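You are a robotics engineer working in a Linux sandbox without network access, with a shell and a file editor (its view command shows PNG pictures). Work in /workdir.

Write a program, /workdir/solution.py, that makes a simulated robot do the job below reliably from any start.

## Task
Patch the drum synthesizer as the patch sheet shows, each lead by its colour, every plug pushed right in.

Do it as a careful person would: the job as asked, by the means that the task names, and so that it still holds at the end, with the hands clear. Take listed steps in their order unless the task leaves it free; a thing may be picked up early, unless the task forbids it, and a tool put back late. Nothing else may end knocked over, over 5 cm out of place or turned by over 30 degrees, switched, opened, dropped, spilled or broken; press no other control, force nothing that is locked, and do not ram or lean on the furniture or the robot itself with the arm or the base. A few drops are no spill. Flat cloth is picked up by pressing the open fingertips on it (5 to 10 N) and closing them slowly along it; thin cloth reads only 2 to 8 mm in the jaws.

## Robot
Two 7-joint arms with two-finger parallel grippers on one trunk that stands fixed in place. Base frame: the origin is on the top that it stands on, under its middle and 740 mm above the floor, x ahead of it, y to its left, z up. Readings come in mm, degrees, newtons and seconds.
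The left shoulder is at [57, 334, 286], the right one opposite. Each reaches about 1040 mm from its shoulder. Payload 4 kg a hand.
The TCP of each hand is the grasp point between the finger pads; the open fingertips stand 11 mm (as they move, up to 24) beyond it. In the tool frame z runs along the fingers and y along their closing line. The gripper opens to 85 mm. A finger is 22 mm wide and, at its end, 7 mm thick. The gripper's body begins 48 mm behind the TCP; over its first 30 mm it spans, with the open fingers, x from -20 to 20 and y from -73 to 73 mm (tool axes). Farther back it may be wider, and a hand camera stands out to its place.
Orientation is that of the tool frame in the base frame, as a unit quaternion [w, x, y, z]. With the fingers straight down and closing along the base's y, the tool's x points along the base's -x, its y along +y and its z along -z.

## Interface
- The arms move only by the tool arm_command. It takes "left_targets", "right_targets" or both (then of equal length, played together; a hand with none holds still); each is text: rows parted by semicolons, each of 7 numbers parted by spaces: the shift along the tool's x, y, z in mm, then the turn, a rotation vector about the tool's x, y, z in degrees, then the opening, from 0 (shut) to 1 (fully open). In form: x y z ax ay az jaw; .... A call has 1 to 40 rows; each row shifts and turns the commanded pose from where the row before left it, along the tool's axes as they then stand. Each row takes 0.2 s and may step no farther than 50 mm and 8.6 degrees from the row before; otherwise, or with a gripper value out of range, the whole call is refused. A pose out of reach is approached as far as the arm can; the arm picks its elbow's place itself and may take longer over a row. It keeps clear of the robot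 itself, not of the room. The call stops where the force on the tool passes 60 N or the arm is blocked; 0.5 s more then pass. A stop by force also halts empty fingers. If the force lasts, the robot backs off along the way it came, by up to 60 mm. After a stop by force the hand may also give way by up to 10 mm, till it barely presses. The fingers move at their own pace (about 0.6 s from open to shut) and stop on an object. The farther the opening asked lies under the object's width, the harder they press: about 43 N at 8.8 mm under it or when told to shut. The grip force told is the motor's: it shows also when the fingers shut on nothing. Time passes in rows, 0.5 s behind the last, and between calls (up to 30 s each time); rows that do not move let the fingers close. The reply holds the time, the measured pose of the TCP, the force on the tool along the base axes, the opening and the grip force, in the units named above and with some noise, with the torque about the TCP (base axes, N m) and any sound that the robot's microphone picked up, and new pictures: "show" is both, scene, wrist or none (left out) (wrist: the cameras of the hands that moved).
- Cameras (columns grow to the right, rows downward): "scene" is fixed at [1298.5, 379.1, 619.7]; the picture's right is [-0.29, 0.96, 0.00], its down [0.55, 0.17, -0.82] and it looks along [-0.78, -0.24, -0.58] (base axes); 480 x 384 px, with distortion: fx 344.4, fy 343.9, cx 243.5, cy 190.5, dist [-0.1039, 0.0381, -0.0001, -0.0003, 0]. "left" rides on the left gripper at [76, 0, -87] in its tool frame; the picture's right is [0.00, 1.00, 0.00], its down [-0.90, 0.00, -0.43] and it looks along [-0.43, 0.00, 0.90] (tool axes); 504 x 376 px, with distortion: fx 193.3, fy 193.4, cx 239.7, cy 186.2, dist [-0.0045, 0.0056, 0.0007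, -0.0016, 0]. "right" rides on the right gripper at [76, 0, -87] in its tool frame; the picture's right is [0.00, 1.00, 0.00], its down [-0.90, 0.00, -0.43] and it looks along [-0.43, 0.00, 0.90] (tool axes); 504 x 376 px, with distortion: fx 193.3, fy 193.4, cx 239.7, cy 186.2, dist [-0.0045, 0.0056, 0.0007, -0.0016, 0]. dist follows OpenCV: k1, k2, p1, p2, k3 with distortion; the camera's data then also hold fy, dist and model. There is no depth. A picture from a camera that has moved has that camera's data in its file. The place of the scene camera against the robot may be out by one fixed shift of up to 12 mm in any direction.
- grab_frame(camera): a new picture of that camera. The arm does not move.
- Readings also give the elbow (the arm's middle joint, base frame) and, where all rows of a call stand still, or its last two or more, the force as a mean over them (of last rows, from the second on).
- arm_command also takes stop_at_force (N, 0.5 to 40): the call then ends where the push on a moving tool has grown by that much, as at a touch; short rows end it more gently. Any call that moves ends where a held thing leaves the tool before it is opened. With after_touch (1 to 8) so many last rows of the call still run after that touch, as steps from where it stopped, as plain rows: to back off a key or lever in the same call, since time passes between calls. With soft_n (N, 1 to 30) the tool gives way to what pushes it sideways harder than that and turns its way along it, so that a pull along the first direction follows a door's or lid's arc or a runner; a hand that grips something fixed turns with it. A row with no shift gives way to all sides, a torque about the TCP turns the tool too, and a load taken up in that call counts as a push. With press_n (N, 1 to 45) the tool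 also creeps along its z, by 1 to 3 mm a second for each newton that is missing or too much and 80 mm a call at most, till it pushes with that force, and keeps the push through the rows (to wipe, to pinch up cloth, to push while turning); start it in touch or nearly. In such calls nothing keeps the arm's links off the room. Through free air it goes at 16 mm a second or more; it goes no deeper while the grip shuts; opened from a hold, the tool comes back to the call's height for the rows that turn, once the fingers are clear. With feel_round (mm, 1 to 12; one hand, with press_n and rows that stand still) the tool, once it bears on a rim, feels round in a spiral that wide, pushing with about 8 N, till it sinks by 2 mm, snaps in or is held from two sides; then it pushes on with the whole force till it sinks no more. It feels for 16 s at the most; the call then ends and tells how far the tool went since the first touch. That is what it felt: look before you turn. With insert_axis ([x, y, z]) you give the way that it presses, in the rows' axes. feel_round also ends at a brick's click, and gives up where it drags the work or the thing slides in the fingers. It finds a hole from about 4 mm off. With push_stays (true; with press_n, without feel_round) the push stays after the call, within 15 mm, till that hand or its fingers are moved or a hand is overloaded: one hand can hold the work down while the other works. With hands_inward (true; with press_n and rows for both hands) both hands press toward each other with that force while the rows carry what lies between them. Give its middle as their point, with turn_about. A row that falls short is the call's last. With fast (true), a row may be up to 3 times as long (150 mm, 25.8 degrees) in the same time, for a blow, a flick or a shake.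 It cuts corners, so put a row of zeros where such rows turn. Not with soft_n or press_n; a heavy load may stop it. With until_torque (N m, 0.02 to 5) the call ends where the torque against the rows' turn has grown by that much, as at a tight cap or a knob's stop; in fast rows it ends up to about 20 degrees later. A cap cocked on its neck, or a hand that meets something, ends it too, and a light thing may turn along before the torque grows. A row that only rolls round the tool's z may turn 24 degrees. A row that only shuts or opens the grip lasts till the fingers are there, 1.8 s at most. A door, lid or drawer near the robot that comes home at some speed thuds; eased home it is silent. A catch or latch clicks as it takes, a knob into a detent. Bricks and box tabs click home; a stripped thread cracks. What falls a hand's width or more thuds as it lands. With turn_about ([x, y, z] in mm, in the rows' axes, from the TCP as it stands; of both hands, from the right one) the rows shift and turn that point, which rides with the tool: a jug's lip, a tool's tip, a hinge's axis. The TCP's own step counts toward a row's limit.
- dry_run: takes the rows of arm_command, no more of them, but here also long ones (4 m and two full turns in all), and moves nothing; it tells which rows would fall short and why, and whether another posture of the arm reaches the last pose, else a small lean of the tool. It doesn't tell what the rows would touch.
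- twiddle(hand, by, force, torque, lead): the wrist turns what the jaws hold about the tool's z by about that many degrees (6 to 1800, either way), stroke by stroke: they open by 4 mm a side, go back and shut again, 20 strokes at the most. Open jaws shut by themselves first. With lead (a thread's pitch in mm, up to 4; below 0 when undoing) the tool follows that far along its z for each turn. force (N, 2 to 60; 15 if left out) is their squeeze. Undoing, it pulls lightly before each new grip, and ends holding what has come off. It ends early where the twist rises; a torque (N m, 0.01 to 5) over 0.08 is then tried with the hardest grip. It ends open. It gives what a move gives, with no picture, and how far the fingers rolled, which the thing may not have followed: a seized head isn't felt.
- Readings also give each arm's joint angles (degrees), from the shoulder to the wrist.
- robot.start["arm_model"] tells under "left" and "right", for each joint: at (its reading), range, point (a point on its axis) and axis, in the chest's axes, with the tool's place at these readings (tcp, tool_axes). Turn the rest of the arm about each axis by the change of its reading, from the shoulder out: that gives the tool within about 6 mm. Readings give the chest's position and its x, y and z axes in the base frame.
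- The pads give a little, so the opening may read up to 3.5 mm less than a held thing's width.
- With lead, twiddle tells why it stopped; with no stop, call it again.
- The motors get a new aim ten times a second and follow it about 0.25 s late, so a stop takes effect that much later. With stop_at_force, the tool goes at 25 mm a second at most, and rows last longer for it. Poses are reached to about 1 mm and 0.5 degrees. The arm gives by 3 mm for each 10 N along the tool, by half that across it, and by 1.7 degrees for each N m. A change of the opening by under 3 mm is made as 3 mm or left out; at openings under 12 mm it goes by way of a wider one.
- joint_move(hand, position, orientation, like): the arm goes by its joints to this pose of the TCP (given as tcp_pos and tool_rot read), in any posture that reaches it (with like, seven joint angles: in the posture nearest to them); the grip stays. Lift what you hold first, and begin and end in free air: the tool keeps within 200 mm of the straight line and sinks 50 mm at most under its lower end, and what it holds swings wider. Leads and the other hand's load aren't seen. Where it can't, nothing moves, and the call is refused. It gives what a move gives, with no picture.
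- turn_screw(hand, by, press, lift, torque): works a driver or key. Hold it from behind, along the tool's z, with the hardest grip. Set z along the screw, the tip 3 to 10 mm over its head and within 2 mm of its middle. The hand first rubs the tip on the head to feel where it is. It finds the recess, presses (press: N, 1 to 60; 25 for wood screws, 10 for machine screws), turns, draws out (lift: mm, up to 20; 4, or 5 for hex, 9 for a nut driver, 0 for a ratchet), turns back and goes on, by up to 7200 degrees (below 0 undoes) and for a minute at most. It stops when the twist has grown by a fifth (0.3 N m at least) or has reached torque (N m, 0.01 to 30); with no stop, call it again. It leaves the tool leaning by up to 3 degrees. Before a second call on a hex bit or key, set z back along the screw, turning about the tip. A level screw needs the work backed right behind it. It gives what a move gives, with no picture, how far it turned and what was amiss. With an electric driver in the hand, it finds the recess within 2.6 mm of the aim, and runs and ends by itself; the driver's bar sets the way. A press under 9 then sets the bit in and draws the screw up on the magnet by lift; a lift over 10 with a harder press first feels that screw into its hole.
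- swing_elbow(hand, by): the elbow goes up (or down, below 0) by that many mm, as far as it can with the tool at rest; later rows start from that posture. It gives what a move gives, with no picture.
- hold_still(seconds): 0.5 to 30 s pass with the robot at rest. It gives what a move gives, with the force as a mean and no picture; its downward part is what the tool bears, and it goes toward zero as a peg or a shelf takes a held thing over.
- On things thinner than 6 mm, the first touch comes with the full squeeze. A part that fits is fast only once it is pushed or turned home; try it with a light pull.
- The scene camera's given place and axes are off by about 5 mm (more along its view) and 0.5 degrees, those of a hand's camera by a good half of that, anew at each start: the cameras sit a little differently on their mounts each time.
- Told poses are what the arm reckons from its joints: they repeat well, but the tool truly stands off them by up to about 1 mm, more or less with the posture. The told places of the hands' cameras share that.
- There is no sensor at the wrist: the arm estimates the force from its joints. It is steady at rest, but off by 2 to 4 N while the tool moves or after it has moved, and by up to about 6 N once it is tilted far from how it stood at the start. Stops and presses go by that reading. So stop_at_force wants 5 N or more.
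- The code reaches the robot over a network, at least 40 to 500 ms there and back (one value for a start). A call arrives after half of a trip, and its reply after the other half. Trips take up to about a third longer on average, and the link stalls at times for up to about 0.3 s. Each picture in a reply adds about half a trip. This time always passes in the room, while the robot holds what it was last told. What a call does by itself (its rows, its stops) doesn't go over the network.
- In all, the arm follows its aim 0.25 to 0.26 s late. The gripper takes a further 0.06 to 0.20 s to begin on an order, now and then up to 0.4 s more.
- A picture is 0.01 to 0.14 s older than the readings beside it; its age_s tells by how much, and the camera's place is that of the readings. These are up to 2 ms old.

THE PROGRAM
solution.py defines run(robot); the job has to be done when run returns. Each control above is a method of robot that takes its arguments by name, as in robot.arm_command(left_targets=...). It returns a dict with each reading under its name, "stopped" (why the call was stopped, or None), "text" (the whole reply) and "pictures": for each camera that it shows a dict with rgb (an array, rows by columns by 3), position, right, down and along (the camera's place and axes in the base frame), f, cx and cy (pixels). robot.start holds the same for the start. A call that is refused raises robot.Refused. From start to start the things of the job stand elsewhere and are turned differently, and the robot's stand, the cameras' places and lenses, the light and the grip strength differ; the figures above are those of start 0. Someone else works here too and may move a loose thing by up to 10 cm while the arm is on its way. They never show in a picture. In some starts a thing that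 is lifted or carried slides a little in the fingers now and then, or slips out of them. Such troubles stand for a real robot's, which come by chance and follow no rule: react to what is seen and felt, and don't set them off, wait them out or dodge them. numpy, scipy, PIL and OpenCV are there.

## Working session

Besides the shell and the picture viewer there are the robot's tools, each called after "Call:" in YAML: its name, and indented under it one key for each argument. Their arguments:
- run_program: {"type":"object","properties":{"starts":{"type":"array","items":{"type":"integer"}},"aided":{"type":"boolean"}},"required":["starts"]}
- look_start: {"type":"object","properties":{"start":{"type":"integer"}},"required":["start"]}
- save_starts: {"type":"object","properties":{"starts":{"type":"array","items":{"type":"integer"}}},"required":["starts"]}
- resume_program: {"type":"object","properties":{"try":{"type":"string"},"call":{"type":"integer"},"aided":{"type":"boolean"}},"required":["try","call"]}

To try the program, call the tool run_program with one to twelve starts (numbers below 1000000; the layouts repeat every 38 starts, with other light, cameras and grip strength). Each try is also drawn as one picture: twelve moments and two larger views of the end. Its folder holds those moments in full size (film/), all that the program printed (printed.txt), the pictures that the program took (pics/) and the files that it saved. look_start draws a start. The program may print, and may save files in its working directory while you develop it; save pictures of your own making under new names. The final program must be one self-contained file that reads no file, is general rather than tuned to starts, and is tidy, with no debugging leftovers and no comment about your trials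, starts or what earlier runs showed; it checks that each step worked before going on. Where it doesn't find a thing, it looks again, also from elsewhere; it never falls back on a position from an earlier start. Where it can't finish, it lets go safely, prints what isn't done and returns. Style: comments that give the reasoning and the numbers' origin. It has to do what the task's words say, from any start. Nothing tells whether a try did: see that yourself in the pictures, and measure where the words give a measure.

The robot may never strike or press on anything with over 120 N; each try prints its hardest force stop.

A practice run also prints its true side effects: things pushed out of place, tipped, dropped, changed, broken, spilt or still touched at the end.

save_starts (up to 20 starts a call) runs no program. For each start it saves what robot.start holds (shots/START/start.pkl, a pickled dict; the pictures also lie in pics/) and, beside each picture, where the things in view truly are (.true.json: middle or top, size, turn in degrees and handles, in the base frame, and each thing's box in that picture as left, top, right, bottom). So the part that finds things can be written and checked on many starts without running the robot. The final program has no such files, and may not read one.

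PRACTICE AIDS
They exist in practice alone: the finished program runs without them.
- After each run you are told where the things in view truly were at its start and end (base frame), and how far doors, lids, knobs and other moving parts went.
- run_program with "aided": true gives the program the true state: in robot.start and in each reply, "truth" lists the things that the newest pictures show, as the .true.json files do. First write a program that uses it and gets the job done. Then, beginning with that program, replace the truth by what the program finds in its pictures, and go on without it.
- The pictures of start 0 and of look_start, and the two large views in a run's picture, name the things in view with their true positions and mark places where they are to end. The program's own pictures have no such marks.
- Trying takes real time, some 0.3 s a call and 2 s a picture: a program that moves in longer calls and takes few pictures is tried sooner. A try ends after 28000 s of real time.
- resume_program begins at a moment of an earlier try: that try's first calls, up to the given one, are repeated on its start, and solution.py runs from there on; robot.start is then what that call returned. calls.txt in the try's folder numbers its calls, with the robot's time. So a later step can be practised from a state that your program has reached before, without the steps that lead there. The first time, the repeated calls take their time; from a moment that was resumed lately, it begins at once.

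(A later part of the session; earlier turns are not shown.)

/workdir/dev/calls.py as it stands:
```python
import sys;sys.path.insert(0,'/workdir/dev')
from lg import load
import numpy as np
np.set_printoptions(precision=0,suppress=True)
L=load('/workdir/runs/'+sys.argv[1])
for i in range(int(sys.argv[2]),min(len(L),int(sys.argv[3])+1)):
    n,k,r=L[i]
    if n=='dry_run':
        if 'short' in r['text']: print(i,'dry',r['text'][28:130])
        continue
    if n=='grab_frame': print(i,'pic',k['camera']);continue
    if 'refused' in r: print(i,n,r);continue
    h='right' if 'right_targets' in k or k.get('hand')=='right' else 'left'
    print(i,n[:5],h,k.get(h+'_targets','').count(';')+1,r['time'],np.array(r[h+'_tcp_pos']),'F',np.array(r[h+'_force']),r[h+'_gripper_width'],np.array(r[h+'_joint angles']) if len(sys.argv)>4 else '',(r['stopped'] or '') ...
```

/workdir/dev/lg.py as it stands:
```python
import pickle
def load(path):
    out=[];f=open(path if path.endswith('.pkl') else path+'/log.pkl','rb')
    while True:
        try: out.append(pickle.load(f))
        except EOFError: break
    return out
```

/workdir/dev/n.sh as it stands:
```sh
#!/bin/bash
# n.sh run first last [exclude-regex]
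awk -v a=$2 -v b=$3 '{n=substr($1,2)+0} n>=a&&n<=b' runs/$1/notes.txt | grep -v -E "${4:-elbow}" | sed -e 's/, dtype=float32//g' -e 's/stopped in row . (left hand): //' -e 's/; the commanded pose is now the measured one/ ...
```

View /workdir/v/a.png

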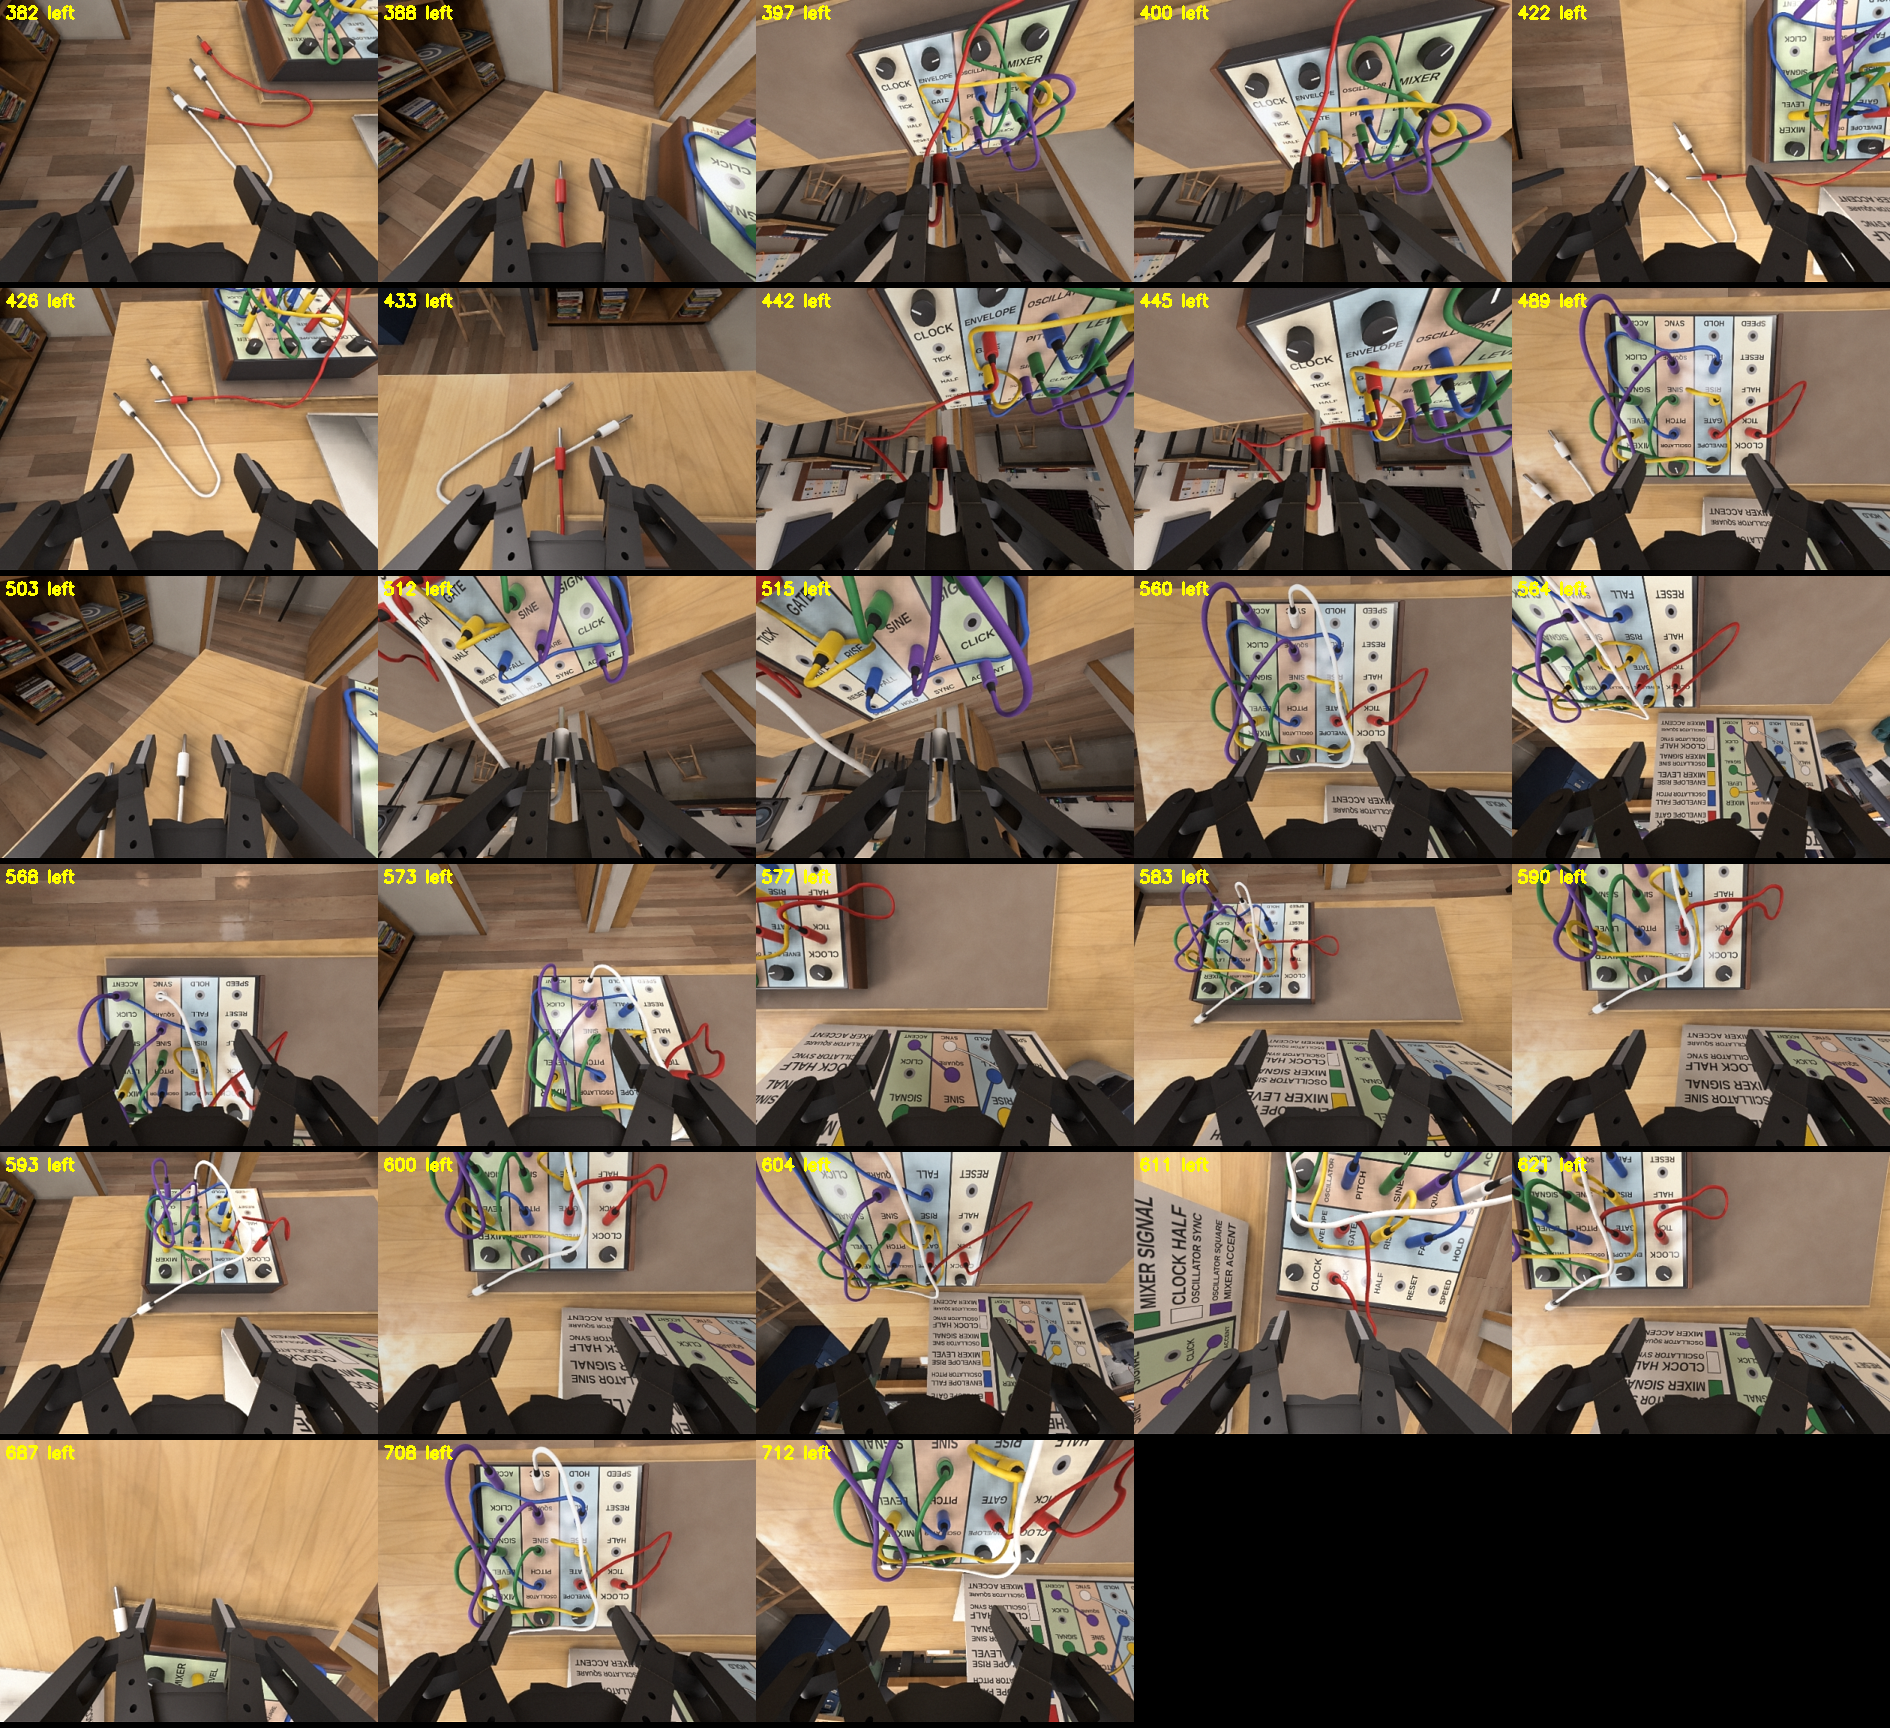

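```bash
cd /workdir; for r in 0 1 4 7 10 14 19 25 31; do echo "== $r"; grep -E "seen (red|white)|plan |carry|lay |TROUBLE|hooked" runs/022_start$r/notes.txt | awk '/seen (red|white)/{on=1} /seen (blue|green|yellow|purple)/{on=0} on' | sed -e 's/, dtype=float32//g' -e 's/Grasp(lean=//' -e "s/, flipped=False//" -e "s/handle=//" -e 's/, bite=(\([0-9]*\.[0-9]\)[0-9]*))/ \1/' -e 's/[][()]//g' -e 's/  */ /g' -e 's/\.,/,/g' | cut -d' ' -f1,3- | awk '{k=$0; sub(/^#[0-9]+/,"",k); if(k!=p) printf "%s | ", substr($0,1,95); p=k}' | cut -c1-1900; echo; done
```

```text
== 0
#377 seen red 285, -192, 7, 22, 0, 2.8, 2.9, 267, -136, 7, 21, 0, 2.5, 2.6 | #379 plan direct 0 63, skew=0, 'barrel' 6.3 | #388 carry 1, 0 110.00 190.00 0  | #438 seen red 141, -123, 7, 107, 2, 2.9, 2.6 | #447 plan pin 0 20, skew=-28, 'pin' 6.1 | #470 lay 375. -60. 7. 100.65 10 | #502 seen red 344, -65, 11, 90, 11, 2.7 | #504 plan direct 0 53, skew=0, 'barrel' 9.0 | #516 carry 0, 0 125.00 190.00 0 113 | #574 seen white 386, 55, 7, 28, 2, 3.3, 416, 8, 8, 13, -3, 1.8 | #576 plan direct 0 63, skew=0, 'barrel' 6.8 | #588 carry 2, 3 125.00 190.00 0  | #637 TROUBLE white left hand out of reach, approached as far as the arm can: row 2 row 2: joint | #684 seen white 317, 74, 12, 74, 12, 3.1 | #686 plan direct 0 44, skew=0, 'barrel' 9.0 | #698 carry 0, 1 110.00 190.00 0 99 | #713 carry 0, 1 80.00 190.00 0 130 | 

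== 1
#364 seen red 255, -44, 7, -2, 0, 2.6, 2.9, 303, -102, 10, -1, -3, 2.2, 2.5 | #366 plan direct 0 63, skew=0, 'barrel' 6.3 | #376 carry 1, 0 95.00 190.00 0  | #406 seen red 297, -98, 12, 93, 1, 2.7, 2.5 | #408 plan direct 0 44, skew=-10, 'barrel' 9.0 | #418 carry 0, 0 140.00 190.00 0 93 | #476 seen white 372, 50, 8, 27, 2, 3.2, 395, 1, 7, 25, 1, 2.9 | #478 plan direct 0 63, skew=0, 'barrel' 6.8 | #490 carry 2, 3 125.00 190.00 0  | #552 seen white 325, 55, 11, 85, 12, 2.9 | #554 plan direct 0 48, skew=0, 'barrel' 9.0 | #566 carry 0, 1 110.00 190.00 0 96 | 

== 4
#456 seen red 291, -112, 7, -29, 0, 2.9, 3.1, 353, -136, 7, -26, -1, 2.9, 2.6 | #458 plan direct 0 63, skew=0, 'barrel' 6.4 | #468 carry 1, 0 95.00 190.00 0  | #497 seen red 248, -84, 10, 88, 4, 2.9, 2.8 | #500 plan barrel 0 20, skew=0, flipped=True, 'barrel' 8.7 | #509 lay -230. -60. 18. -101.85 25 | #521 seen red -231, -61, 25, -100, 13, 2.5, 2.6 | #523 plan direct 0 63, skew=0, 'barrel' 9.0 | #533 carry 0, 0 -125.00 190.00 0 13 | #561 seen white 411, -67, 7, 22, 0, 3. , 3.1, 394, -10, 7, 24, 0, 3, 3. | #563 plan direct 0 63, skew=0, 'barrel' 6.3 | #574 carry 2, 3 110.00 190.00 0  | #605 seen white 329, 19, 9, 99, 4, 2.9, 2.9 | #607 plan direct 0 44, skew=20, 'barrel' 8.7 | #617 carry 0, 1 110.00 190.00 0 96 | #630 carry 0, 1 80.00 190.00 0 126 | 

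== 7
#380 seen red 311, -120, 7, -12, 0, 3.1, 3. , 359, -156, 7, -12, 0, 2.8, 2.7 | #382 plan direct 0 63, skew=0, 'barrel' 6.3 | #391 carry 1, 0 110.00 190.00 0  | #420 seen red 153, -121, 9, 101, 9, 3.3, 3.  | #420 TROUBLE red no plug can be taken | #430 seen red 153, -121, 9, 101, 9, 3.3, 3.  | #430 TROUBLE red no plug can be taken | #440 seen red 153, -121, 9, 101, 9, 3.4, 3.1 | #440 TROUBLE red no plug can be taken | #450 seen red 152, -121, 9, 101, 8, 3.3, 3.  | #450 TROUBLE red no plug can be taken | #460 seen red 153, -120, 10, 102, 9, 3.3, 3.  | #460 TROUBLE red no plug can be taken | #471 seen white 385, -55, 7, -17, 1, 3.3, 2.6, 435, -88, 7, -15, 0, 3.3, 2.5 | #473 plan direct 0 63, skew=0, 'barrel' 6.4 | #484 carry 2, 3 110.00 190.00 0  | #513 seen white 218, -101, 32, 118, 27, 3.4, 2.5 | #515 plan direct 0 44, skew=20, 'barrel' 9.0 | #526 carry 0, 1 125.00 190.00 0 83 | #538 carry 0, 1 95.00 190.00 0 113 | #566 seen red 151, -122, 9, 105, 8, 3.3, 3.  | #566 TROUBLE red no plug can be taken | #576 seen red 151, -122, 9, 104, 8, 3.3, 3.1 | #576 TROUBLE red no plug can be taken | #586 seen red 151, -122, 9, 106, 7, 3.3, 3.1 | #588 plan pin 0 20, skew=0, flipped=True, 'pin' 3.9 | #598 lay -230. -60. 18. -101.85 25 | #611 seen red -196, -35, 20, -147, 8, 2.8, 2.3 | #613 plan direct 0 63, skew=0, 'barrel' 8.6 | #624 carry 0, 0 -125.00 190.00 0 14 | 

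== 10
#542 seen red 266, -50, 8, -10, 3, 2.4, 3. , 326, -90, 7, 2, -2, 2.3, 2.5 | #544 plan direct 0 63, skew=0, 'barrel' 7.0 | #554 carry 1, 0 140.00 190.00 0  | #583 seen red 275, -69, 9, 75, 5, 3.2, 2.9 | #585 plan barrel 0 20, skew=0, 'barrel' 9.0 | #595 TROUBLE red the plug is not in the fingers | #604 seen red 281, -76, 8, 86, -3, 3. , 2.9 | #607 plan relief 0 20, skew=0, flipped=True, 'relief' 6.6 | #614 TROUBLE red the hand did not get down | #624 seen red 281, -77, 8, 87, -1, 2.9, 3.  | #626 plan pin 0 20, skew=0, 'pin' 7.5 | #636 lay -230. -60. 18. -101.85 25 | #649 seen red -162, -92, 18, -65, -1, 2.6, 2.5 | #651 plan direct 0 48, skew=-10, 'barrel' 6.4 | #662 carry 0, 0 -125.00 190.00 0 7 | #690 seen white 248, -66, 10, 80, 6, 2.9, 2.9 | #693 plan barrel 0 20, skew=0, flipped=True, 'barrel' 8.4 | #700 TROUBLE white the hand did not get down | #710 seen white 238, -84, 14, 89, 13, 3.1, 2.9, 248, -66, 11, 78, 11, 3. , 2.6 | #715 plan pin 0 0, skew=0, 'pin' 2.5 | #723 TROUBLE white the plug is not in the fingers | #733 seen white 238, -84, 14, 88, 14, 3.2, 3. , 248, -66, 12, 78, 12, 3. , 2.6 | #735 plan pin 0 20, skew=28, flipped=True, 'pin' 3.8 | #743 TROUBLE white the plug is not in the fingers | #753 seen white 248, -61, 12, 68, 13, 3. , 2.7, 239, -80, 15, 82, 14, 2.9, 3.1 | #756 plan relief 7 20, skew=28, flipped=True, 'relief' 9.0 | #765 TROUBLE white the plug is not in the fingers | #775 seen white 240, -77, 13, 81, 13, 3.1, 3. , 248, -56, 12, 64, 11, 3. , 2.8 | #779 plan pin 0 20, skew=0, 'pin' 8.0 | #788 lay 310. -60. 7. 0.00 25 | #835 TROUBLE purple no loose purple plug is in sight | #959 TROUBLE purple no plug can be taken | #994 TROUBLE purple no loose purple plug is in sight | #1039 seen white 296, -60, 8, 41, -1, 2.8, 2.9, 280, -118, 8, 103, -2, 2.8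, 2.7 | #1041 plan direct 0 58, skew=-10, 'barrel' 7.5 | #1053 carry 2, 3 125.00 190.00 0  | #1082 seen w

== 14
#362 seen red 267, -201, 7, 29, 0, 2. , 2.9, 256, -143, 7, 29, 0, 1.8, 2.8 | #364 plan direct 0 63, skew=0, 'barrel' 6.3 | #373 carry 1, 0 140.00 190.00 0  | #421 seen red 141, -124, 9, 113, 9, 2.8 | #425 plan pin 0 20, skew=0, 'pin' 5.7 | #450 lay 375. -30. 7. 95.37 10 | #483 seen red 323, -39, 10, 81, 10, 2.1 | #485 plan direct 0 58, skew=-20, 'barrel' 9.0 | #497 carry 0, 0 125.00 190.00 0 110 | #525 seen white 356, -170, 7, 27, 0, 2.9, 3.2, 343, -111, 7, 28, -1, 2.8, 3.1 | #527 plan direct 0 63, skew=0, 'barrel' 6.4 | #536 carry 2, 3 125.00 190.00 0  | #593 seen white 38, -69, 42, -105, 17, 1.6, 0.1 | #593 TROUBLE white no plug can be taken | #606 seen white 223, -105, 20, 106, 24, 2.5 | #608 plan barrel 0 20, skew=0, 'barrel' 9.0 | #619 lay 375. -60. 7. 126.97 25 | #652 seen white 350, -41, 10, 107, 9, 2.5 | #654 plan direct 0 53, skew=0, 'barrel' 9.0 | #666 carry 0, 1 125.00 190.00 0 79 | #690 TROUBLE white the plug is not in its jack | #704 seen white 177, -14, 74, 73, 14, 1.5 | #706 plan pin 0 20, skew=0, 'pin' 7.9 | #711 TROUBLE white the plug is no longer where it was | #723 seen white 40, 69, 70, 123, -3, 1.6, 2.4 | #725 plan relief 0 20, skew=0, 'relief' 5.9 | #733 TROUBLE white the plug is not in the fingers | #742 seen white 39, 70, 69, 121, 2, 2. , 2.5 | #744 plan relief 0 20, skew=0, 'relief' 8.7 | #752 TROUBLE white the plug is not in the fingers | #761 seen white 39, 69, 70, 120, 1, 2. , 2.4 | #763 plan direct 0 63, skew=-28, 'barrel' 8.5 | #776 carry 0, 1 110.00 190.00 0 95 | 

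== 19
#496 seen red 265, -59, 7, -12, 0, 3.2, 3.2, 309, -98, 7, -11, 0, 3.1, 2.8 | #498 plan direct 0 63, skew=0, 'barrel' 6.3 | #519 TROUBLE red there is no way to the jack | #521 lay 310. -30. 7. 0.00 25 | #582 TROUBLE red no loose red plug is in sight | #601 seen red 321, -76, 8, -4, -2, 3.1, 3.2, 307, -29, 7, 7, -1, 3.1, 2.9 | #603 plan direct 0 63, skew=-20, 'barrel' 6.5 | #612 TROUBLE red the plug is not in the fingers | #621 seen red 305, -27, 7, -6, 0, 3.1, 3. , 321, -75, 7, -5, -2, 3.1, 3.2 | #623 plan direct 0 63, skew=0, 'barrel' 6.6 | #639 carry 1, 0 -110.00 190.00 0  | #669 seen red 265, 3, 20, 61, 23, 2.9, 1.5 | #671 plan direct 0 48, skew=0, 'barrel' 9.0 | #688 carry 0, 0 -110.00 190.00 1 27 | #716 seen white 383, -53, 7, 6, 1, 3.4, 3. , 418, -101, 8, 4, -5, 3.3, 2.8 | #718 plan direct 0 63, skew=0, 'barrel' 6.6 | #728 carry 2, 3 125.00 190.00 0  | #737 carry 2, 3 95.00 190.00 0  | #766 seen white 219, -110, 22, 110, 11, 3.2, 3.1 | #768 plan barrel 0 20, skew=0, flipped=True, 'barrel' 9.0 | #778 lay 375. -60. 7. 126.97 25 | #789 seen white 346, -45, 9, 109, 7, 3.2, 3.1 | #791 plan direct 0 53, skew=0, 'barrel' 9.0 | #801 carry 0, 1 125.00 190.00 0 112 | 

== 25
#363 seen red 253, -26, 7, -11, 1, 3.1, 3.1, 292, -76, 7, 19, -1, 2.5, 3.1 | #366 plan direct 0 63, skew=0, 'barrel' 6.5 | #376 carry 1, 0 95.00 190.00 0  | #406 seen red 215, -85, 19, 86, -5, 3.1, 3.  | #408 plan barrel 0 20, skew=28, flipped=True, 'barrel' 9.0 | #418 TROUBLE red something holds the hand back | #419 lay -230. -60. 18. -101.85 25 | #433 seen red -186, -83, 19, -68, -3, 2.9, 2.9 | #435 plan direct 0 58, skew=-10, 'barrel' 7.1 | #444 carry 0, 0 -125.00 190.00 0 13 | #474 seen white 373, 9, 8, 12, 2, 3.2, 3.2, 399, -43, 7, 15, -1, 3.2, 3.  | #476 plan direct 0 63, skew=0, 'barrel' 7.0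 | #487 carry 2, 3 125.00 190.00 0  | #549 seen white 327, 44, 11, 90, 11, 3.2 | #551 plan direct 0 48, skew=0, 'barrel' 9.0 | #563 carry 0, 1 125.00 190.00 0 83 | #577 carry 0, 1 95.00 190.00 0 113 | 

== 31
#405 seen red 266, -117, 7, -9, -1, 2.8, 3. , 311, -156, 8, -9, -2, 2.8, 2.7 | #407 plan direct 0 63, skew=0, 'barrel' 6.5 | #418 carry 1, 0 95.00 190.00 0  | #449 seen red 174, -122, 8, 104, 4, 3.1, 3.  | #451 plan pin 0 20, skew=0, flipped=True, 'pin' 4.6 | #461 lay -230. -60. 18. -101.85 25 | #474 seen red 98, -114, 8, 141, 2, 2.9 | #476 plan pin 0 20, skew=0, 'pin' 6.1 | #480 TROUBLE red there is no room for the hand | #501 TROUBLE red left hand out of reach, approached as far as the arm can: row 6 row 6: joint 1 | #519 seen red 89, -114, 19, 146, 13, 2.7, 2.9 | #521 plan barrel 0 40, skew=0, flipped=True, 'barrel' 4.9 | #533 lay -230. 0. 18. -90.00 25 | #547 seen red -232, 1, 18, -84, -2, 2.8, 3.1 | #549 plan direct 0 63, skew=0, 'barrel' 6.6 | #559 carry 0, 0 -110.00 190.00 0 1 | #591 seen white 391, -60, 8, -30, 2, 3.1, 3. , 335, -40, 8, -30, -2, 3.2, 3.1 | #635 plan barrel 0 20, skew=0, flipped=True, 'barrel' 7.3 | #647 lay 310. -60. 7. 0.00 25 | #662 seen white 386, -59, 7, -6, 0, 3.3, 3.1, 307, -55, 7, -6, 0, 3.1, 3.1 | #678 plan direct 0 63, skew=20, 'barrel' 6.4 | #686 TROUBLE white the hand did not get down | #697 seen white 386, -59, 7, -6, 0, 3.2, 3.1, 307, -55, 7, -6, -1, 3.1, 3.1 | #719 plan barrel 0 20, skew=0, 'barrel' 6.3 | #728 lay 340. -60. 7. 0.00 25 | #743 seen white 385, -77, 7, -7, 0, 3.2, 3.2, 340, -60, 8, -1, -5, 3.1, 3.1 | #753 plan direct 0 58, skew=20, 'barrel' 7.2 | #764 lay 310. -30. 7. 0.00 25 | #768 TROUBLE white something holds the hand back | #769 lay 310. -30. 7. 0.00 25 | #785 seen white 383, -75, 7, 16, 0, 3.2, 3.2, 323, -13,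 7, 5, 2, 3.1, 3.2 | #787 plan direct 0 63, skew=0, 'barrel' 6.8 | #796 TROUBLE white the hand did not get down | #807 seen white 383, -75, 7, 16, 0, 3.1, 3.3, 323, -13, 7, 5, -1, 3.2, 3.2 | #811 plan direct 0 63, skew=10, 'barrel' 6.7 | #819 TROUBLE white the hand did not get down | #829 seen white 383, -75
```

```bash
cd /workdir; grep -n -i -B2 -A14 "def yaws_for" src_018/60_job.py | head -40; grep -n -i -E "side|wind|wound" src_old1/*.py | head -20; for r in 018_start0 018_start4 018_start10 018_start25 018_start31 019_start0 020_start0 021_start4; do echo $r $(grep carry runs/$r/notes.txt | awk '{printf "%s%s%d ", $4,$5,$6}'); done
```

```text
305-                and self.room.sheet.distance(self.hand.forearm(pose)).min() > 65)
306-
307:    def yaws_for(self, held, jack):
308-        """The turns of the hand in which it can enter a plug, best first."""
309-        place = self.panel.jack(jack)
310-        # Across the watcher's line of sight, and leaning toward the robot.
311-        bearing, outward = yaw_of(self.post.p - place), self.hand.outward(place)
312-        best = max((bearing - 75, bearing + 75), key=lambda yaw: abs(wrap(yaw - outward)))
313-        poses = [upright(held, place - UP * (PIN - 8), best + swing) for swing in range(-45, 61, 15)]
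314-        poses = [pose for pose in poses if self.room.clearance([pose], GRIP_OPENING) > 0]
315-        poses.sort(key=lambda pose: abs(pose.yaw - best) - 3 * self.room.cord_clearance(pose))
316-        return [pose.yaw for pose in poses]
317-
318-    def direct_grasps(self, plug, jack):
319-        """The grasps from which a plug can go into its jack, best first."""
320-        grasps = [Grasp(lean, skew, False) for lean in (63, 58, 53, 48, 44) for skew in (0, 10, -10, 20, -20, 28, -28)]
321-        grasps.sort(key=lambda grasp: abs(grasp.skew) - 1.5 * grasp.lean)
src_old1/10_core.py:61:    The hand's camera is on the side that yaw points to. At pitch 0 the fingers
src_old1/10_core.py:166:        # Far outside the picture the lens polynomial would fold back into it.
src_old1/10_core.py:183:        """An image's values at a 2-D array of points in the room; 0 outside it."""
src_old1/20_arm.py:45:    def unwound(self, pose):
src_old1/20_arm.py:47:        middle lies where the camera is on the side away from the shoulder."""
src_old1/20_arm.py:54:        return self.unwound(Pose(self.p, yaw_of(R[:, 1]) + 90, np.degrees(np.arctan2(R[2, 0], -R[2, 2]))))
src_old1/20_arm.py:66:        for pose in trace([self.pose, *map(self.unwound, poses)], step, swing):
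src_old1/30_panel.py:24:    """The panel's coloured modules, jacks and knobs inside a frame of one colour."""
src_old1/40_leads.py:91:    beside it has the colour, how dark it is, and whether it is seen."""
src_old1/40_leads.py:99:    Points just inside and outside the outline should differ, the barrel should
src_old1/40_leads.py:106:    side = unit(np.cross(axes, sight))
src_old1/40_leads.py:107:    ahead = np.cross(sight, side)                       # along the axis as the picture shows it
src_old1/40_leads.py:108:    near = np.cross(axes, side)
src_old1/40_leads.py:112:        return middles[:, None] + along * axes[:, None] + across * side[:, None]
src_old1/40_leads.py:124:    arc = np.sin(angles) * side[:, None] + np.cos(angles) * near[:, None]
src_old1/40_leads.py:130:            edge(at(np.linspace(2 - half, half - 2, 9), sign * RADIUS), sign * side, True),
src_old1/40_leads.py:132:            edge(at(half + np.linspace(3, PIN - 4, 9), sign * PIN_RADIUS), sign * side, False)]
src_old1/40_leads.py:177:    side = unit(np.cross(UP, plug.axis))
src_old1/40_leads.py:178:    return np.array([plug.axis, side, np.cross(plug.axis, side)])
src_old1/40_leads.py:181:def locate_plug(views, colour, guess, ground, sideways):
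018_start0 (1,2)-131 (2,0)-137 (2,1)-126 (3,1)-166 (1,1)-128 (3,0)-146 (2,2)-145 (3,3)-165 (1,0)-142 (2,3)-137 (0,1)-115
018_start4 (1,2)-125 (2,0)-134 (2,1)-167 (3,1)-148 (1,1)-124 (2,2)-141 (1,0)-124 (0,0)-113 (2,3)-146 (0,1)-111 (0,0)-113
018_start10 (1,2)-124 (2,0)-135 (2,1)-152 (3,1)-150 (1,1)-124 (2,2)-141 (1,0)-138
018_start25 (1,2)-123 (1,2)-123 (2,1)-135 (2,1)-135 (1,1)-122 (1,1)-122 (1,1)-152 (2,2)-108 (2,2)-139 (1,0)-136 (0,0)-50
018_start31 (1,2)-130 (2,0)-136 (2,1)-139 (3,1)-149 (1,1)-128 (2,2)-144 (3,3)-177 (1,0)-126 (2,3)-135 (0,1)-115 (0,1)-145 (1,1)-128
019_start0
020_start0
021_start4 (1,2)110 (2,0)-110
```

```bash
cd /workdir; dev/n.sh 022_start19 128 170 'elbow|follow' 200 | head -14; echo; dev/n.sh 022_start4 300 335 'elbow|follow' 200; echo; dev/n.sh 022_start10 275 340 'elbow|follow' 200 | head -20
```

```text
#129 234s held green [-1.3 -0.2 1.2] [ 6.1 0. -5.8] -13.26
#133 256s entry (2, 1) -50.26 [ 3.2 5.1 -32.4] [-3.5 -4. -2.4] [-0.5 -0.2 1.2] 13.70 it sank and bears again, or is held from
#136 261s carry (2, 1) -80.00 190.00 0 []
#138 264s held green [ 1.2 -1.5 -0. ] [ 0.8 -3. 0.2] 0.52
#141 267s held green [ 0.8 -1.5 0.3] [ 1.3 -3.1 -0.1] -0.78
#145 276s entry (2, 1) -37.78 [ 1.2 0.5 -35.9] [ 0.5 -2.8 -0.7] [-0.8 -0.4 2.9] 13.70 it sank and bears again, or is held from
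#148 282s carry (2, 1) -110.00 190.00 0 []
#150 285s held green [0.8 0.2 1.6] [-7.7 0.9 6.6] 12.86
#153 287s held green [-0.2 -0.1 -0.5] [-6.4 -0.8 3.4] 9.53
#157 297s entry (2, 1) -27.47 [ 0. -1.9 -36.7] [ 0. -3.1 -0. ] [-0.9 -0.4 0.7] 13.70 it sank and bears again, or is held from
#160 303s carry (2, 1) -80.00 190.00 0 []
#162 306s held green [-2. -0.2 -1.6] [-4.2 0.8 0. ] 3.57
#165 309s held green [-1.8 0.1 -1.1] [-3.9 -2.6 0.2] 3.21
#169 332s entry (2, 1) -33.79 [ -0.1 2.2 -34.4] [ 0.4 -0.5 0.1] [-1.3 0.7 9.1] 13.70 

#302 577s carry (2, 2) -110.00 190.00 0 []
#304 580s held purple [4.1 0.4 5. ] [1.3 1.9 7.3] 4.74
#307 582s held purple [3.6 0.2 6. ] [ 1.8 -0.7 7.5] 3.08
#311 592s entry (2, 2) -38.92 [ 0.7 -0.6 -40.6] [ 0.6 -2.6 -0.4] [ 2.1 -1. 1.4] 13.50 it sank and bears again, or is held from
#314 598s carry (2, 2) -140.00 190.00 0 []
#316 601s held purple [6.7 0.3 7.6] [10.3 -0.7 3.9] -6.71
#319 604s held purple [ 4.8 -0.2 7.9] [ 3.8 -1.1 8.8] 1.83
#323 613s entry (2, 2) -40.17 [ 2.3 -0.6 -43.5] [ 0.3 0.8 -2.6] [ 2.1 -0.9 1.6] 13.50 it sank and bears again, or is held from
#326 619s carry (2, 2) -110.00 190.00 0 []
#328 622s held purple [ 5.2 0.5 12.2] [17.3 0.6 -6.2] -28.94
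#328 622s TROUBLE purple the plug has turned too far in the fingers
#329 622s lay [310. 90. 7.] 0.00 25
#332 643s stop the force on the tool changed by as muc [760.5 278.8 66.5] -46.01 47.96 [-0.7 -2.1 -2.2] to [759.7 279. 50.3]
#333 644s stop F [760. 278.4 66.3] -45.61 48.36 [ 0.3 -2.5 -3.6] to [759.7 279. 50.3]
#333 644s recover something holds the hand back

#276 484s seen purple [(([-350., 146., 18.]), 0, -2, ([2.2, 1.7])), (([-312., 101., 19.]), 0, -2, ([1.8, 1.6]))]
#278 484s plan direct 0 Grasp(lean=53, skew=0, flipped=False, handle='barrel', bite=(6.632742159042258))
#282 491s take purple [-313.1 101.2 18.5] [ 71.2 -70.2 3.8] [-0.1 -1. 0. ] [1.8]
#285 496s grip 13.70 33.6 6.56 [0.7 0.2 0.1] [-0.1 -0.1 -0.1]
#288 497s carry (2, 2) -125.00 190.00 0 []
#291 510s held purple [-2.1 0.2 -0.4] [ 2.7 -0.1 -4.6] -8.29
#294 513s held purple [-2.3 -0. 0.2] [ 1.2 0. -2.8] -5.97
#298 534s entry (2, 2) -42.97 [-1.7 -2.3 -7.4] [-2.4 -0.5 -3.1] [-0.4 -1.6 5.7] 14.10 
#299 540s entry (2, 2) -42.97 [ -5.6 -3.6 -28.7] [-6.9 -1.6 -4.8] [-2.3 1.5 2.7] 13.70 it sank and bears again, or is held from
#302 545s carry (2, 2) -155.00 190.00 0 []
#304 548s held purple [ 2.7 -1.6 3.6] [-11. -2.3 10.5] 20.00
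#307 551s held purple [-2.7 -0.4 -3.1] [-7. -1.4 -0.3] 6.72
#311 566s entry (2, 2) -30.28 [ 7.5 2.1 -24.2] [-0.6 -3. -3.4] [-1.1 1.2 1.8] 13.70 it sank and bears again, or is held from
#314 571s carry (2, 2) -125.00 190.00 0 []
#316 574s held purple [-5.9 0.1 -8.5] [ 0.5 0. -14.4] -11.27
#319 577s held purple [ 4.2 -0. 5.4] [-9.7 0.6 12.4] 20.42
#323 590s entry (2, 2) -16.58 [ 3.3 0.2 -44.7] [-0. -8.4 -1. ] [-2.3 1.7 -0.5] 13.70 it sank and bears again, or is held from
#326 596s carry (2, 2) -95.00 190.00 0 []
#328 598s held purple [ 7.8 0.1 10.9] [ 5.4 1. 12.5] 3.83
#331 601s held purple [ 7.7 -0.1 11.3] [ 5.2 1.1 13. ] 4.02
```

```bash
cd /workdir; for r in 0 4 10 25 31; do echo "== $r"; grep -E "seen (red|white)|carry|lay |TROUBLE|hooked" runs/018_start$r/notes.txt | awk '/seen (red|white)/{on=1} /seen (blue|green|yellow|purple)/{on=0} on' | sed -e 's/, dtype=float32//g' -e 's/[][()]//g' -e 's/  */ /g' -e 's/\.,/,/g' | cut -d' ' -f1,3- | awk '{k=$0; sub(/^#[0-9]+/,"",k); if(k!=p) printf "%s | ", substr($0,1,75); p=k}' | cut -c1-800; echo; done; grep -n "CARRY_Z =" src_018/60_job.py
```

```text
== 0
#435 seen red 288, -191, 7, 21, 0, 2.1, 2.3, 270, -135, 7, 22, -1, 1.7, 1.8 | #446 carry 1, 0 -142.16 190.00 0  | #473 seen red 285, -125, 7, 112, 1, 2.3, 2.1 | #483 TROUBLE red the hand did not get down | #493 seen red 285, -125, 8, 112, -4, 2.2, 2.1 | #503 TROUBLE red the hand did not get down | #514 seen white 415, 8, 7, 16, 0, 3. , 3.2, 389, 62, 7, 16, 0, 2.9, 3.1 | #530 carry 2, 3 -137.65 190.00 0  | #564 seen white 374, 80, 7, 82, 2, 3.1 | #573 TROUBLE white the hand did not get down | #585 seen white 361, 85, 8, 76, 3, 3. | #598 carry 0, 1 -115.56 190.00 1 51.895910643839755 | #661 TROUBLE green no loose green plug is in sight | #706 seen red 286, -125, 7, 112, 0,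 2.2, 2.2 | #715 TROUBLE red the hand did not get down | #724 seen red 285, -125, 7, 112, 0, 2.2, 2.2 | #733 TROUBLE red 

== 4
#329 seen red 291, -111, 7, -29, 0, 2.5, 2.9, 353, -135, 8, -25, -2, 2.5, 2 | #340 carry 1, 0 -124.26 190.00 0  | #367 seen red 344, -112, 10, 94, -6, 2.5, 2.  | #379 carry 0, 0 -113.26 190.00 1 17.44241842934423 | #392 TROUBLE red there is no way to the jack | #413 lay 340. 150. 7. 62.16 | #447 seen red 244, 144, 11, 3, 11, 2. , 0.6 | #457 TROUBLE red no red plug can be taken | #495 seen white 394, -9, 8, 29, 3, 2.6, 412, -66, 8, 28, 3, 1.7 | #509 carry 2, 3 -146.66 190.00 0  | #539 seen white 367, 33, 8, 118, 4, 2.9, 2.8 | #553 carry 0, 1 -111.89 190.00 1 58.179776293765016 | #571 TROUBLE white the plug is not in its jack | #581 seen white 90, -39, 73, -58, 12, 1.7, 0.1 | #581 TROUBLE white no white plug can be taken | #614 TROUBLE blue no loose blue plug is in sight | #713 TROUBLE purpl

== 10
#320 seen red 267, -49, 7, -8, 0, 1.8, 2.4, 327, -90, 7, 1, 0, 1.3, 1.6 | #333 carry 1, 0 -138.57 190.00 0  | #360 seen red 340, 24, 11, 57, 11, 1.5, 1.9 | #366 TROUBLE red the plug is no longer where it was | #375 seen red 341, 25, 9, 60, 6, 1.3, 2.  | #381 TROUBLE red the plug is no longer where it was | #390 seen white 322, -12, 10, 68, 6, 3. , 3.1, 346, 53, 10, 64, 6, 2.9, 2.9 | #400 TROUBLE white the hand did not get down | #409 seen white 323, -13, 11, 69, 5, 3. , 3.1, 347, 53, 11, 63, 7, 3, 3. | #418 TROUBLE white the hand did not get down | #430 TROUBLE yellow no yellow plug can be taken | #453 TROUBLE purple no purple plug can be taken | #471 seen red 341, 25, 10, 60, 6, 1.4, 2.  | #471 TROUBLE red no red plug can be taken | #479 seen red 341, 25, 9, 60, 6, 1.3, 2.1 | #479 TROUBLE

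== 25
#358 seen red 254, -25, 7, -10, 1, 2.7, 2.  | #370 carry 1, 0 -136.89 190.00 0  | #396 seen red 297, -22, 23, 74, 30, 2.4, 2.3 | #415 carry 0, 0 -50.74 190.00 0 68.3984818280459 | #433 TROUBLE red the plug is not in its jack | #454 seen red 6, -13, 69, -37, -6, 2.6, 2.  | #464 lay -175. 0. 18. -90.00 | #476 seen red -178, -6, 19, -75, -2, 2.4, 2.5 | #499 lay -175. 0. 18. -90.00 | #510 seen red -175, 0, 19, -87, -2, 2.5, 2.6 | #533 lay -175. 0. 18. -90.00 | #544 seen red -175, 0, 19, -87, -2, 2.8, 2.6 | #567 lay -175. 0. 18. -90.00 | #579 seen red -175, 0, 18, -88, -2, 2.6, 2.5 | #602 lay -175. 0. 18. -90.00 | #613 seen red -175, 0, 19, -88, -2, 2.5, 2.7 | #636 lay -175. 0. 18. -90.00 | #647 seen red -175, 1, 18, -88, -2, 2.5, 2.6 | #670 lay -175. 0. 18. -90.00 | #681 seen red -175, 0, 18, 

== 31
#317 seen red 264, -117, 7, -8, -1, 2.3, 2.6, 310, -156, 8, -8, -2, 1.9, 1. | #328 carry 1, 0 -126.59 190.00 0  | #355 seen red 295, -92, 8, 98, -5, 2.3, 2.3 | #365 lay -175. -0. 18. -90.00 | #381 seen red -165, -1, 19, -58, 3, 2.5, 2.3 | #391 TROUBLE red the hand did not get down | #401 seen red -144, -15, 18, -68, -2, 2.5, 2.2 | #411 TROUBLE red the hand did not get down | #421 seen white 393, -57, 8, -31, 2, 3.2, 3.3, 337, -37, 7, -33, 0, 3.2, 3. | #432 carry 2, 3 -135.33 190.00 0  | #475 seen white 365, 61, 8, 103, 2, 3.3, 3.  | #488 carry 0, 1 -115.35 190.00 1 52.06534616292551 | #498 carry 0, 1 -145.35 190.00 0 24.140068235373803 | #516 TROUBLE white the plug is not in its jack | #525 seen white 40, -74, 27, -89, -18, 2.1, 0.2 | #525 TROUBLE white no white plug can be taken | #588 TR

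8:CARRY_Z = 190.0                     # lower, so that the lead's other plug is dragged less
```

```bash
cd /workdir; dev/n.sh 022_start19 100 128 'elbow|follow' 200 | tail -9; dev/n.sh 022_start4 285 302 'elbow|follow' 200; python dev/calls.py 022_start4 294 304; python dev/calls.py 022_start19 114 126
```

```text
#102 182s === step green
#110 194s seen green [(([-200., 147., 18.]), 2, 0, ([2.3, 2.3])), (([-162., 101., 18.]), 1, 0, ([2.2, 2.1]))]
#112 194s plan direct 0 Grasp(lean=53, skew=0, flipped=False, handle='barrel', bite=(6.317042023449234))
#117 209s take green [-162.1 101.2 18. ] [99.9 3.2 -0.1] [ 0.2 -0.3 -0. ] [2.2]
#120 215s grip 14.00 32.7 6.14 [ 0.7 -1.1 0.4] [0. 0.6 0.2]
#123 218s carry (2, 1) -110.00 190.00 0 []
#126 231s held green [-1. -0.2 0.7] [ 5.3 -0.1 -5.1] -11.19
#285 524s carry (2, 2) -125.00 190.00 0 []
#288 538s held purple [0.1 0.5 0.6] [ 4.3 0.5 -3.7] -7.74
#291 541s held purple [0.2 0.5 0.5] [ 5.3 0.8 -5.1] -9.87
#295 562s entry (2, 2) -51.87 [-2.8 3. -8.6] [-3.2 -0.5 -2.9] [ 2.8 -4.5 7.5] 14.00 
#296 572s entry (2, 2) -51.87 [ -8.5 1.6 -31.9] [-8.5 0.8 1.2] [ 1.8 -1.9 1.8] 14.00 it sank and bears again, or is held from
#302 577s carry (2, 2) -110.00 190.00 0 []
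294 arm_c left 4 545.1 [614. 114. 123.] F [ 3. -1. -2.] 14.0   
295 arm_c left 2 562.5 [611. 115. 111.] F [ 3. -4.  8.] 14.0   ['the left tool went since the first touch: [-2.3, 2.3, -6.9]']
296 arm_c left 2 571.7 [611. 109.  87.] F [ 2. -2.  2.] 14.0  stopped in row 2 (left hand): it sank and bears again, or is held from two sides; the comm ['the left tool went since the first touch: [-0.4, -6.4, -23.2]']
297 arm_c left 16 577.2 [614. 114. 201.] F [-0. -3. -4.] 14.0   
298 dry row 4, 5, 6, 7, 8, 9, 10, 11, 12 (row 4: joint 6 at its end (1 is at the shoulder); short by 2.0 mm an
299 dry row 4, 5, 6, 7, 8, 9, 10, 11 (row 4: joint 6 at its end (1 is at the shoulder); short by 3.0 mm and 18
300 dry row 4, 5, 6, 7, 8, 9, 10, 11 (row 4: joint 6 at its end (1 is at the shoulder); short by 3.0 mm and 15
303 arm_c left 7 579.9 [617. 110. 199.] F [ 2. -1. -1.] 14.0   
304 pic left
114 swing left 1 206.3 [543.  79. 151.] F [-1.  1. -2.] 49.9   ['left hand out of reach, approached as far as the arm can: row 1']
115 arm_c left 2 207.3 [543.  78. 123.] F [-0. -1. -2.] 49.9   
116 arm_c left 4 209.2 [543.  80.  94.] F [-1. -0. -0.] 49.9   
117 pic left
118 arm_c left 7 211.6 [544.  79.  59.] F [-1.  0. -1.] 24.2   
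119 arm_c left 6 213.4 [543.  79.  35.] F [-0.  1. -0.] 24.2   
120 arm_c left 1 214.6 [544.  78.  36.] F [0. 1. 0.] 14.0   
121 arm_c left 10 218.2 [543.  78. 105.] F [ 0.  0. -2.] 14.0   
124 arm_c left 6 220.3 [539. 107. 192.] F [-1. -0. -1.] 14.0   
125 arm_c left 34 230.6 [497. 336. 203.] F [ 0. -0. -1.] 14.0   
126 pic left
```

```bash
cd /workdir; python dev/calls.py 022_start28 676 725 j | grep -v dry | cut -c1-200; python - <<'E'
import pickle,numpy as np
s=pickle.load(open('shots/0/start.pkl','rb'));m=s['arm_model']['left'];print(m['range'])
E
grep -h entry runs/022_*/notes.txt | sed 's/[][]/ /g' | awk '{d=-$9; if(d<13||d>31) print FILENAME,$1,$4,$5,"pitch",$6,"miss",$7,$8,$9}' | head -30
```

```text
682 arm_c left 13 1115.3 [421. 175. 287.] F [ 1.  1. -2.] 50.4 [ -41.   53. -115.  111. -122.  -79.  146.]  
683 arm_c left 15 1119.0 [688. 336. 324.] F [ 0. -1. -1.] 50.4 [ -13.   55.  -69.   34. -121. -106.  110.]  
684 swing left 1 1121.9 [688. 336. 326.] F [-0. -1.  0.] 50.4 [  -0.   46.   -6.   35. -171.  -96.  126.]  
685 arm_c left 2 1123.0 [688. 335. 277.] F [ 0. -1.  0.] 50.4 [  -3.   46.  -14.   45. -166.  -88.  122.]  
686 arm_c left 21 1131.4 [689. 335.  87.] F [-2. -1.  0.] 50.4 [ -10.   55.  -24.   65. -152.  -62.  111.]  
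687 pic left
689 arm_c left 24 1140.4 [688. 335. 284.] F [ 1.  0. -2.] 50.4 [  -8.   47.  -28.   43. -155.  -90.  118.]  
690 arm_c left 2 1141.4 [689. 335. 325.] F [ 1.  0. -0.] 50.4 [  -6.   48.  -28.   34. -154.  -98.  120.]  
706 arm_c left 15 1147.3 [572. 204. 326.] F [-0. -0. -2.] 85.1 [ -36.   49.  -95.   82. -129.  -79.  175.]  
707 arm_c left 17 1154.2 [570. 204. 171.] F [ 1.  0. -1.] 85.1 [ -36.   61.  -87.  100. -113.  -64.  164.]  
708 pic left
711 arm_c left 13 1159.5 [580. 242. 178.] F [1. 1. 1.] 85.1 [ -10.   73.  -90.   60. -106. -117.  175.]  
712 pic left
723 arm_c left 5 1162.7 [578. 241. 190.] F [1. 1. 0.] 50.4 [ -10.   72.  -91.   59. -107. -118.  176.]  ['left hand out of reach, approached as far as the arm can: row 2 (row 2: joint 6, 7 at its end 
724 arm_c left 4 1163.8 [578. 242. 197.] F [ 1.  1. -0.] 50.4 [ -10.   71.  -91.   59. -107. -118.  175.]  ['left hand out of reach, approached as far as the arm can: row 2 (row 2: joint 6, 7 at its e
725 arm_c left 18 1169.1 [587. 217. 147.] F [ 1. -0.  0.] 50.4 [  10.   70.  -10.   25. -173. -118.  176.]  ['left hand out of reach, approached as far as the arm can: row 17 (row 17: joint 6, 7 at it
[[-175.0, 175.0], [-126.0, 126.0], [-175.0, 175.0], [2.0, 145.0], [-175.0, 175.0], [-117.0, 117.0], [-175.0, 175.0]]
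- #708 (0, 1) pitch -48.95 miss 0.3 1.8 -9.5
- #709 (0, 1) pitch -48.95 miss -0.1 4.6 -11.1
- #722 (0, 1) pitch -47.27 miss 1.8 2.9 -11.3
- #298 (2, 2) pitch -42.97 miss -1.7 -2.3 -7.4
- #323 (2, 2) pitch -16.58 miss 3.3 0.2 -44.7
- #335 (2, 2) pitch -32.98 miss -0.9 1.8 -50.7
- #1105 (0, 1) pitch -22.14 miss 1.6 0.4 -11.4
- #676 (0, 1) pitch -49.36 miss -1.2 -3.5 -8.2
- #133 (2, 1) pitch -50.26 miss 3.2 5.1 -32.4
- #145 (2, 1) pitch -37.78 miss 1.2 0.5 -35.9
- #157 (2, 1) pitch -27.47 miss 0. -1.9 -36.7
- #169 (2, 1) pitch -33.79 miss -0.1 2.2 -34.4
- #573 (0, 1) pitch -44.81 miss -1.5 4.8 -11.9
- #295 (2, 2) pitch -51.87 miss -2.8 3. -8.6
- #296 (2, 2) pitch -51.87 miss -8.5 1.6 -31.9
- #311 (2, 2) pitch -38.92 miss 0.7 -0.6 -40.6
- #323 (2, 2) pitch -40.17 miss 2.3 -0.6 -43.5
- #627 (0, 1) pitch -46.48 miss 1. -4.4 -5.6
- #535 (0, 1) pitch -37.88 miss -0. -4. -2.2
```

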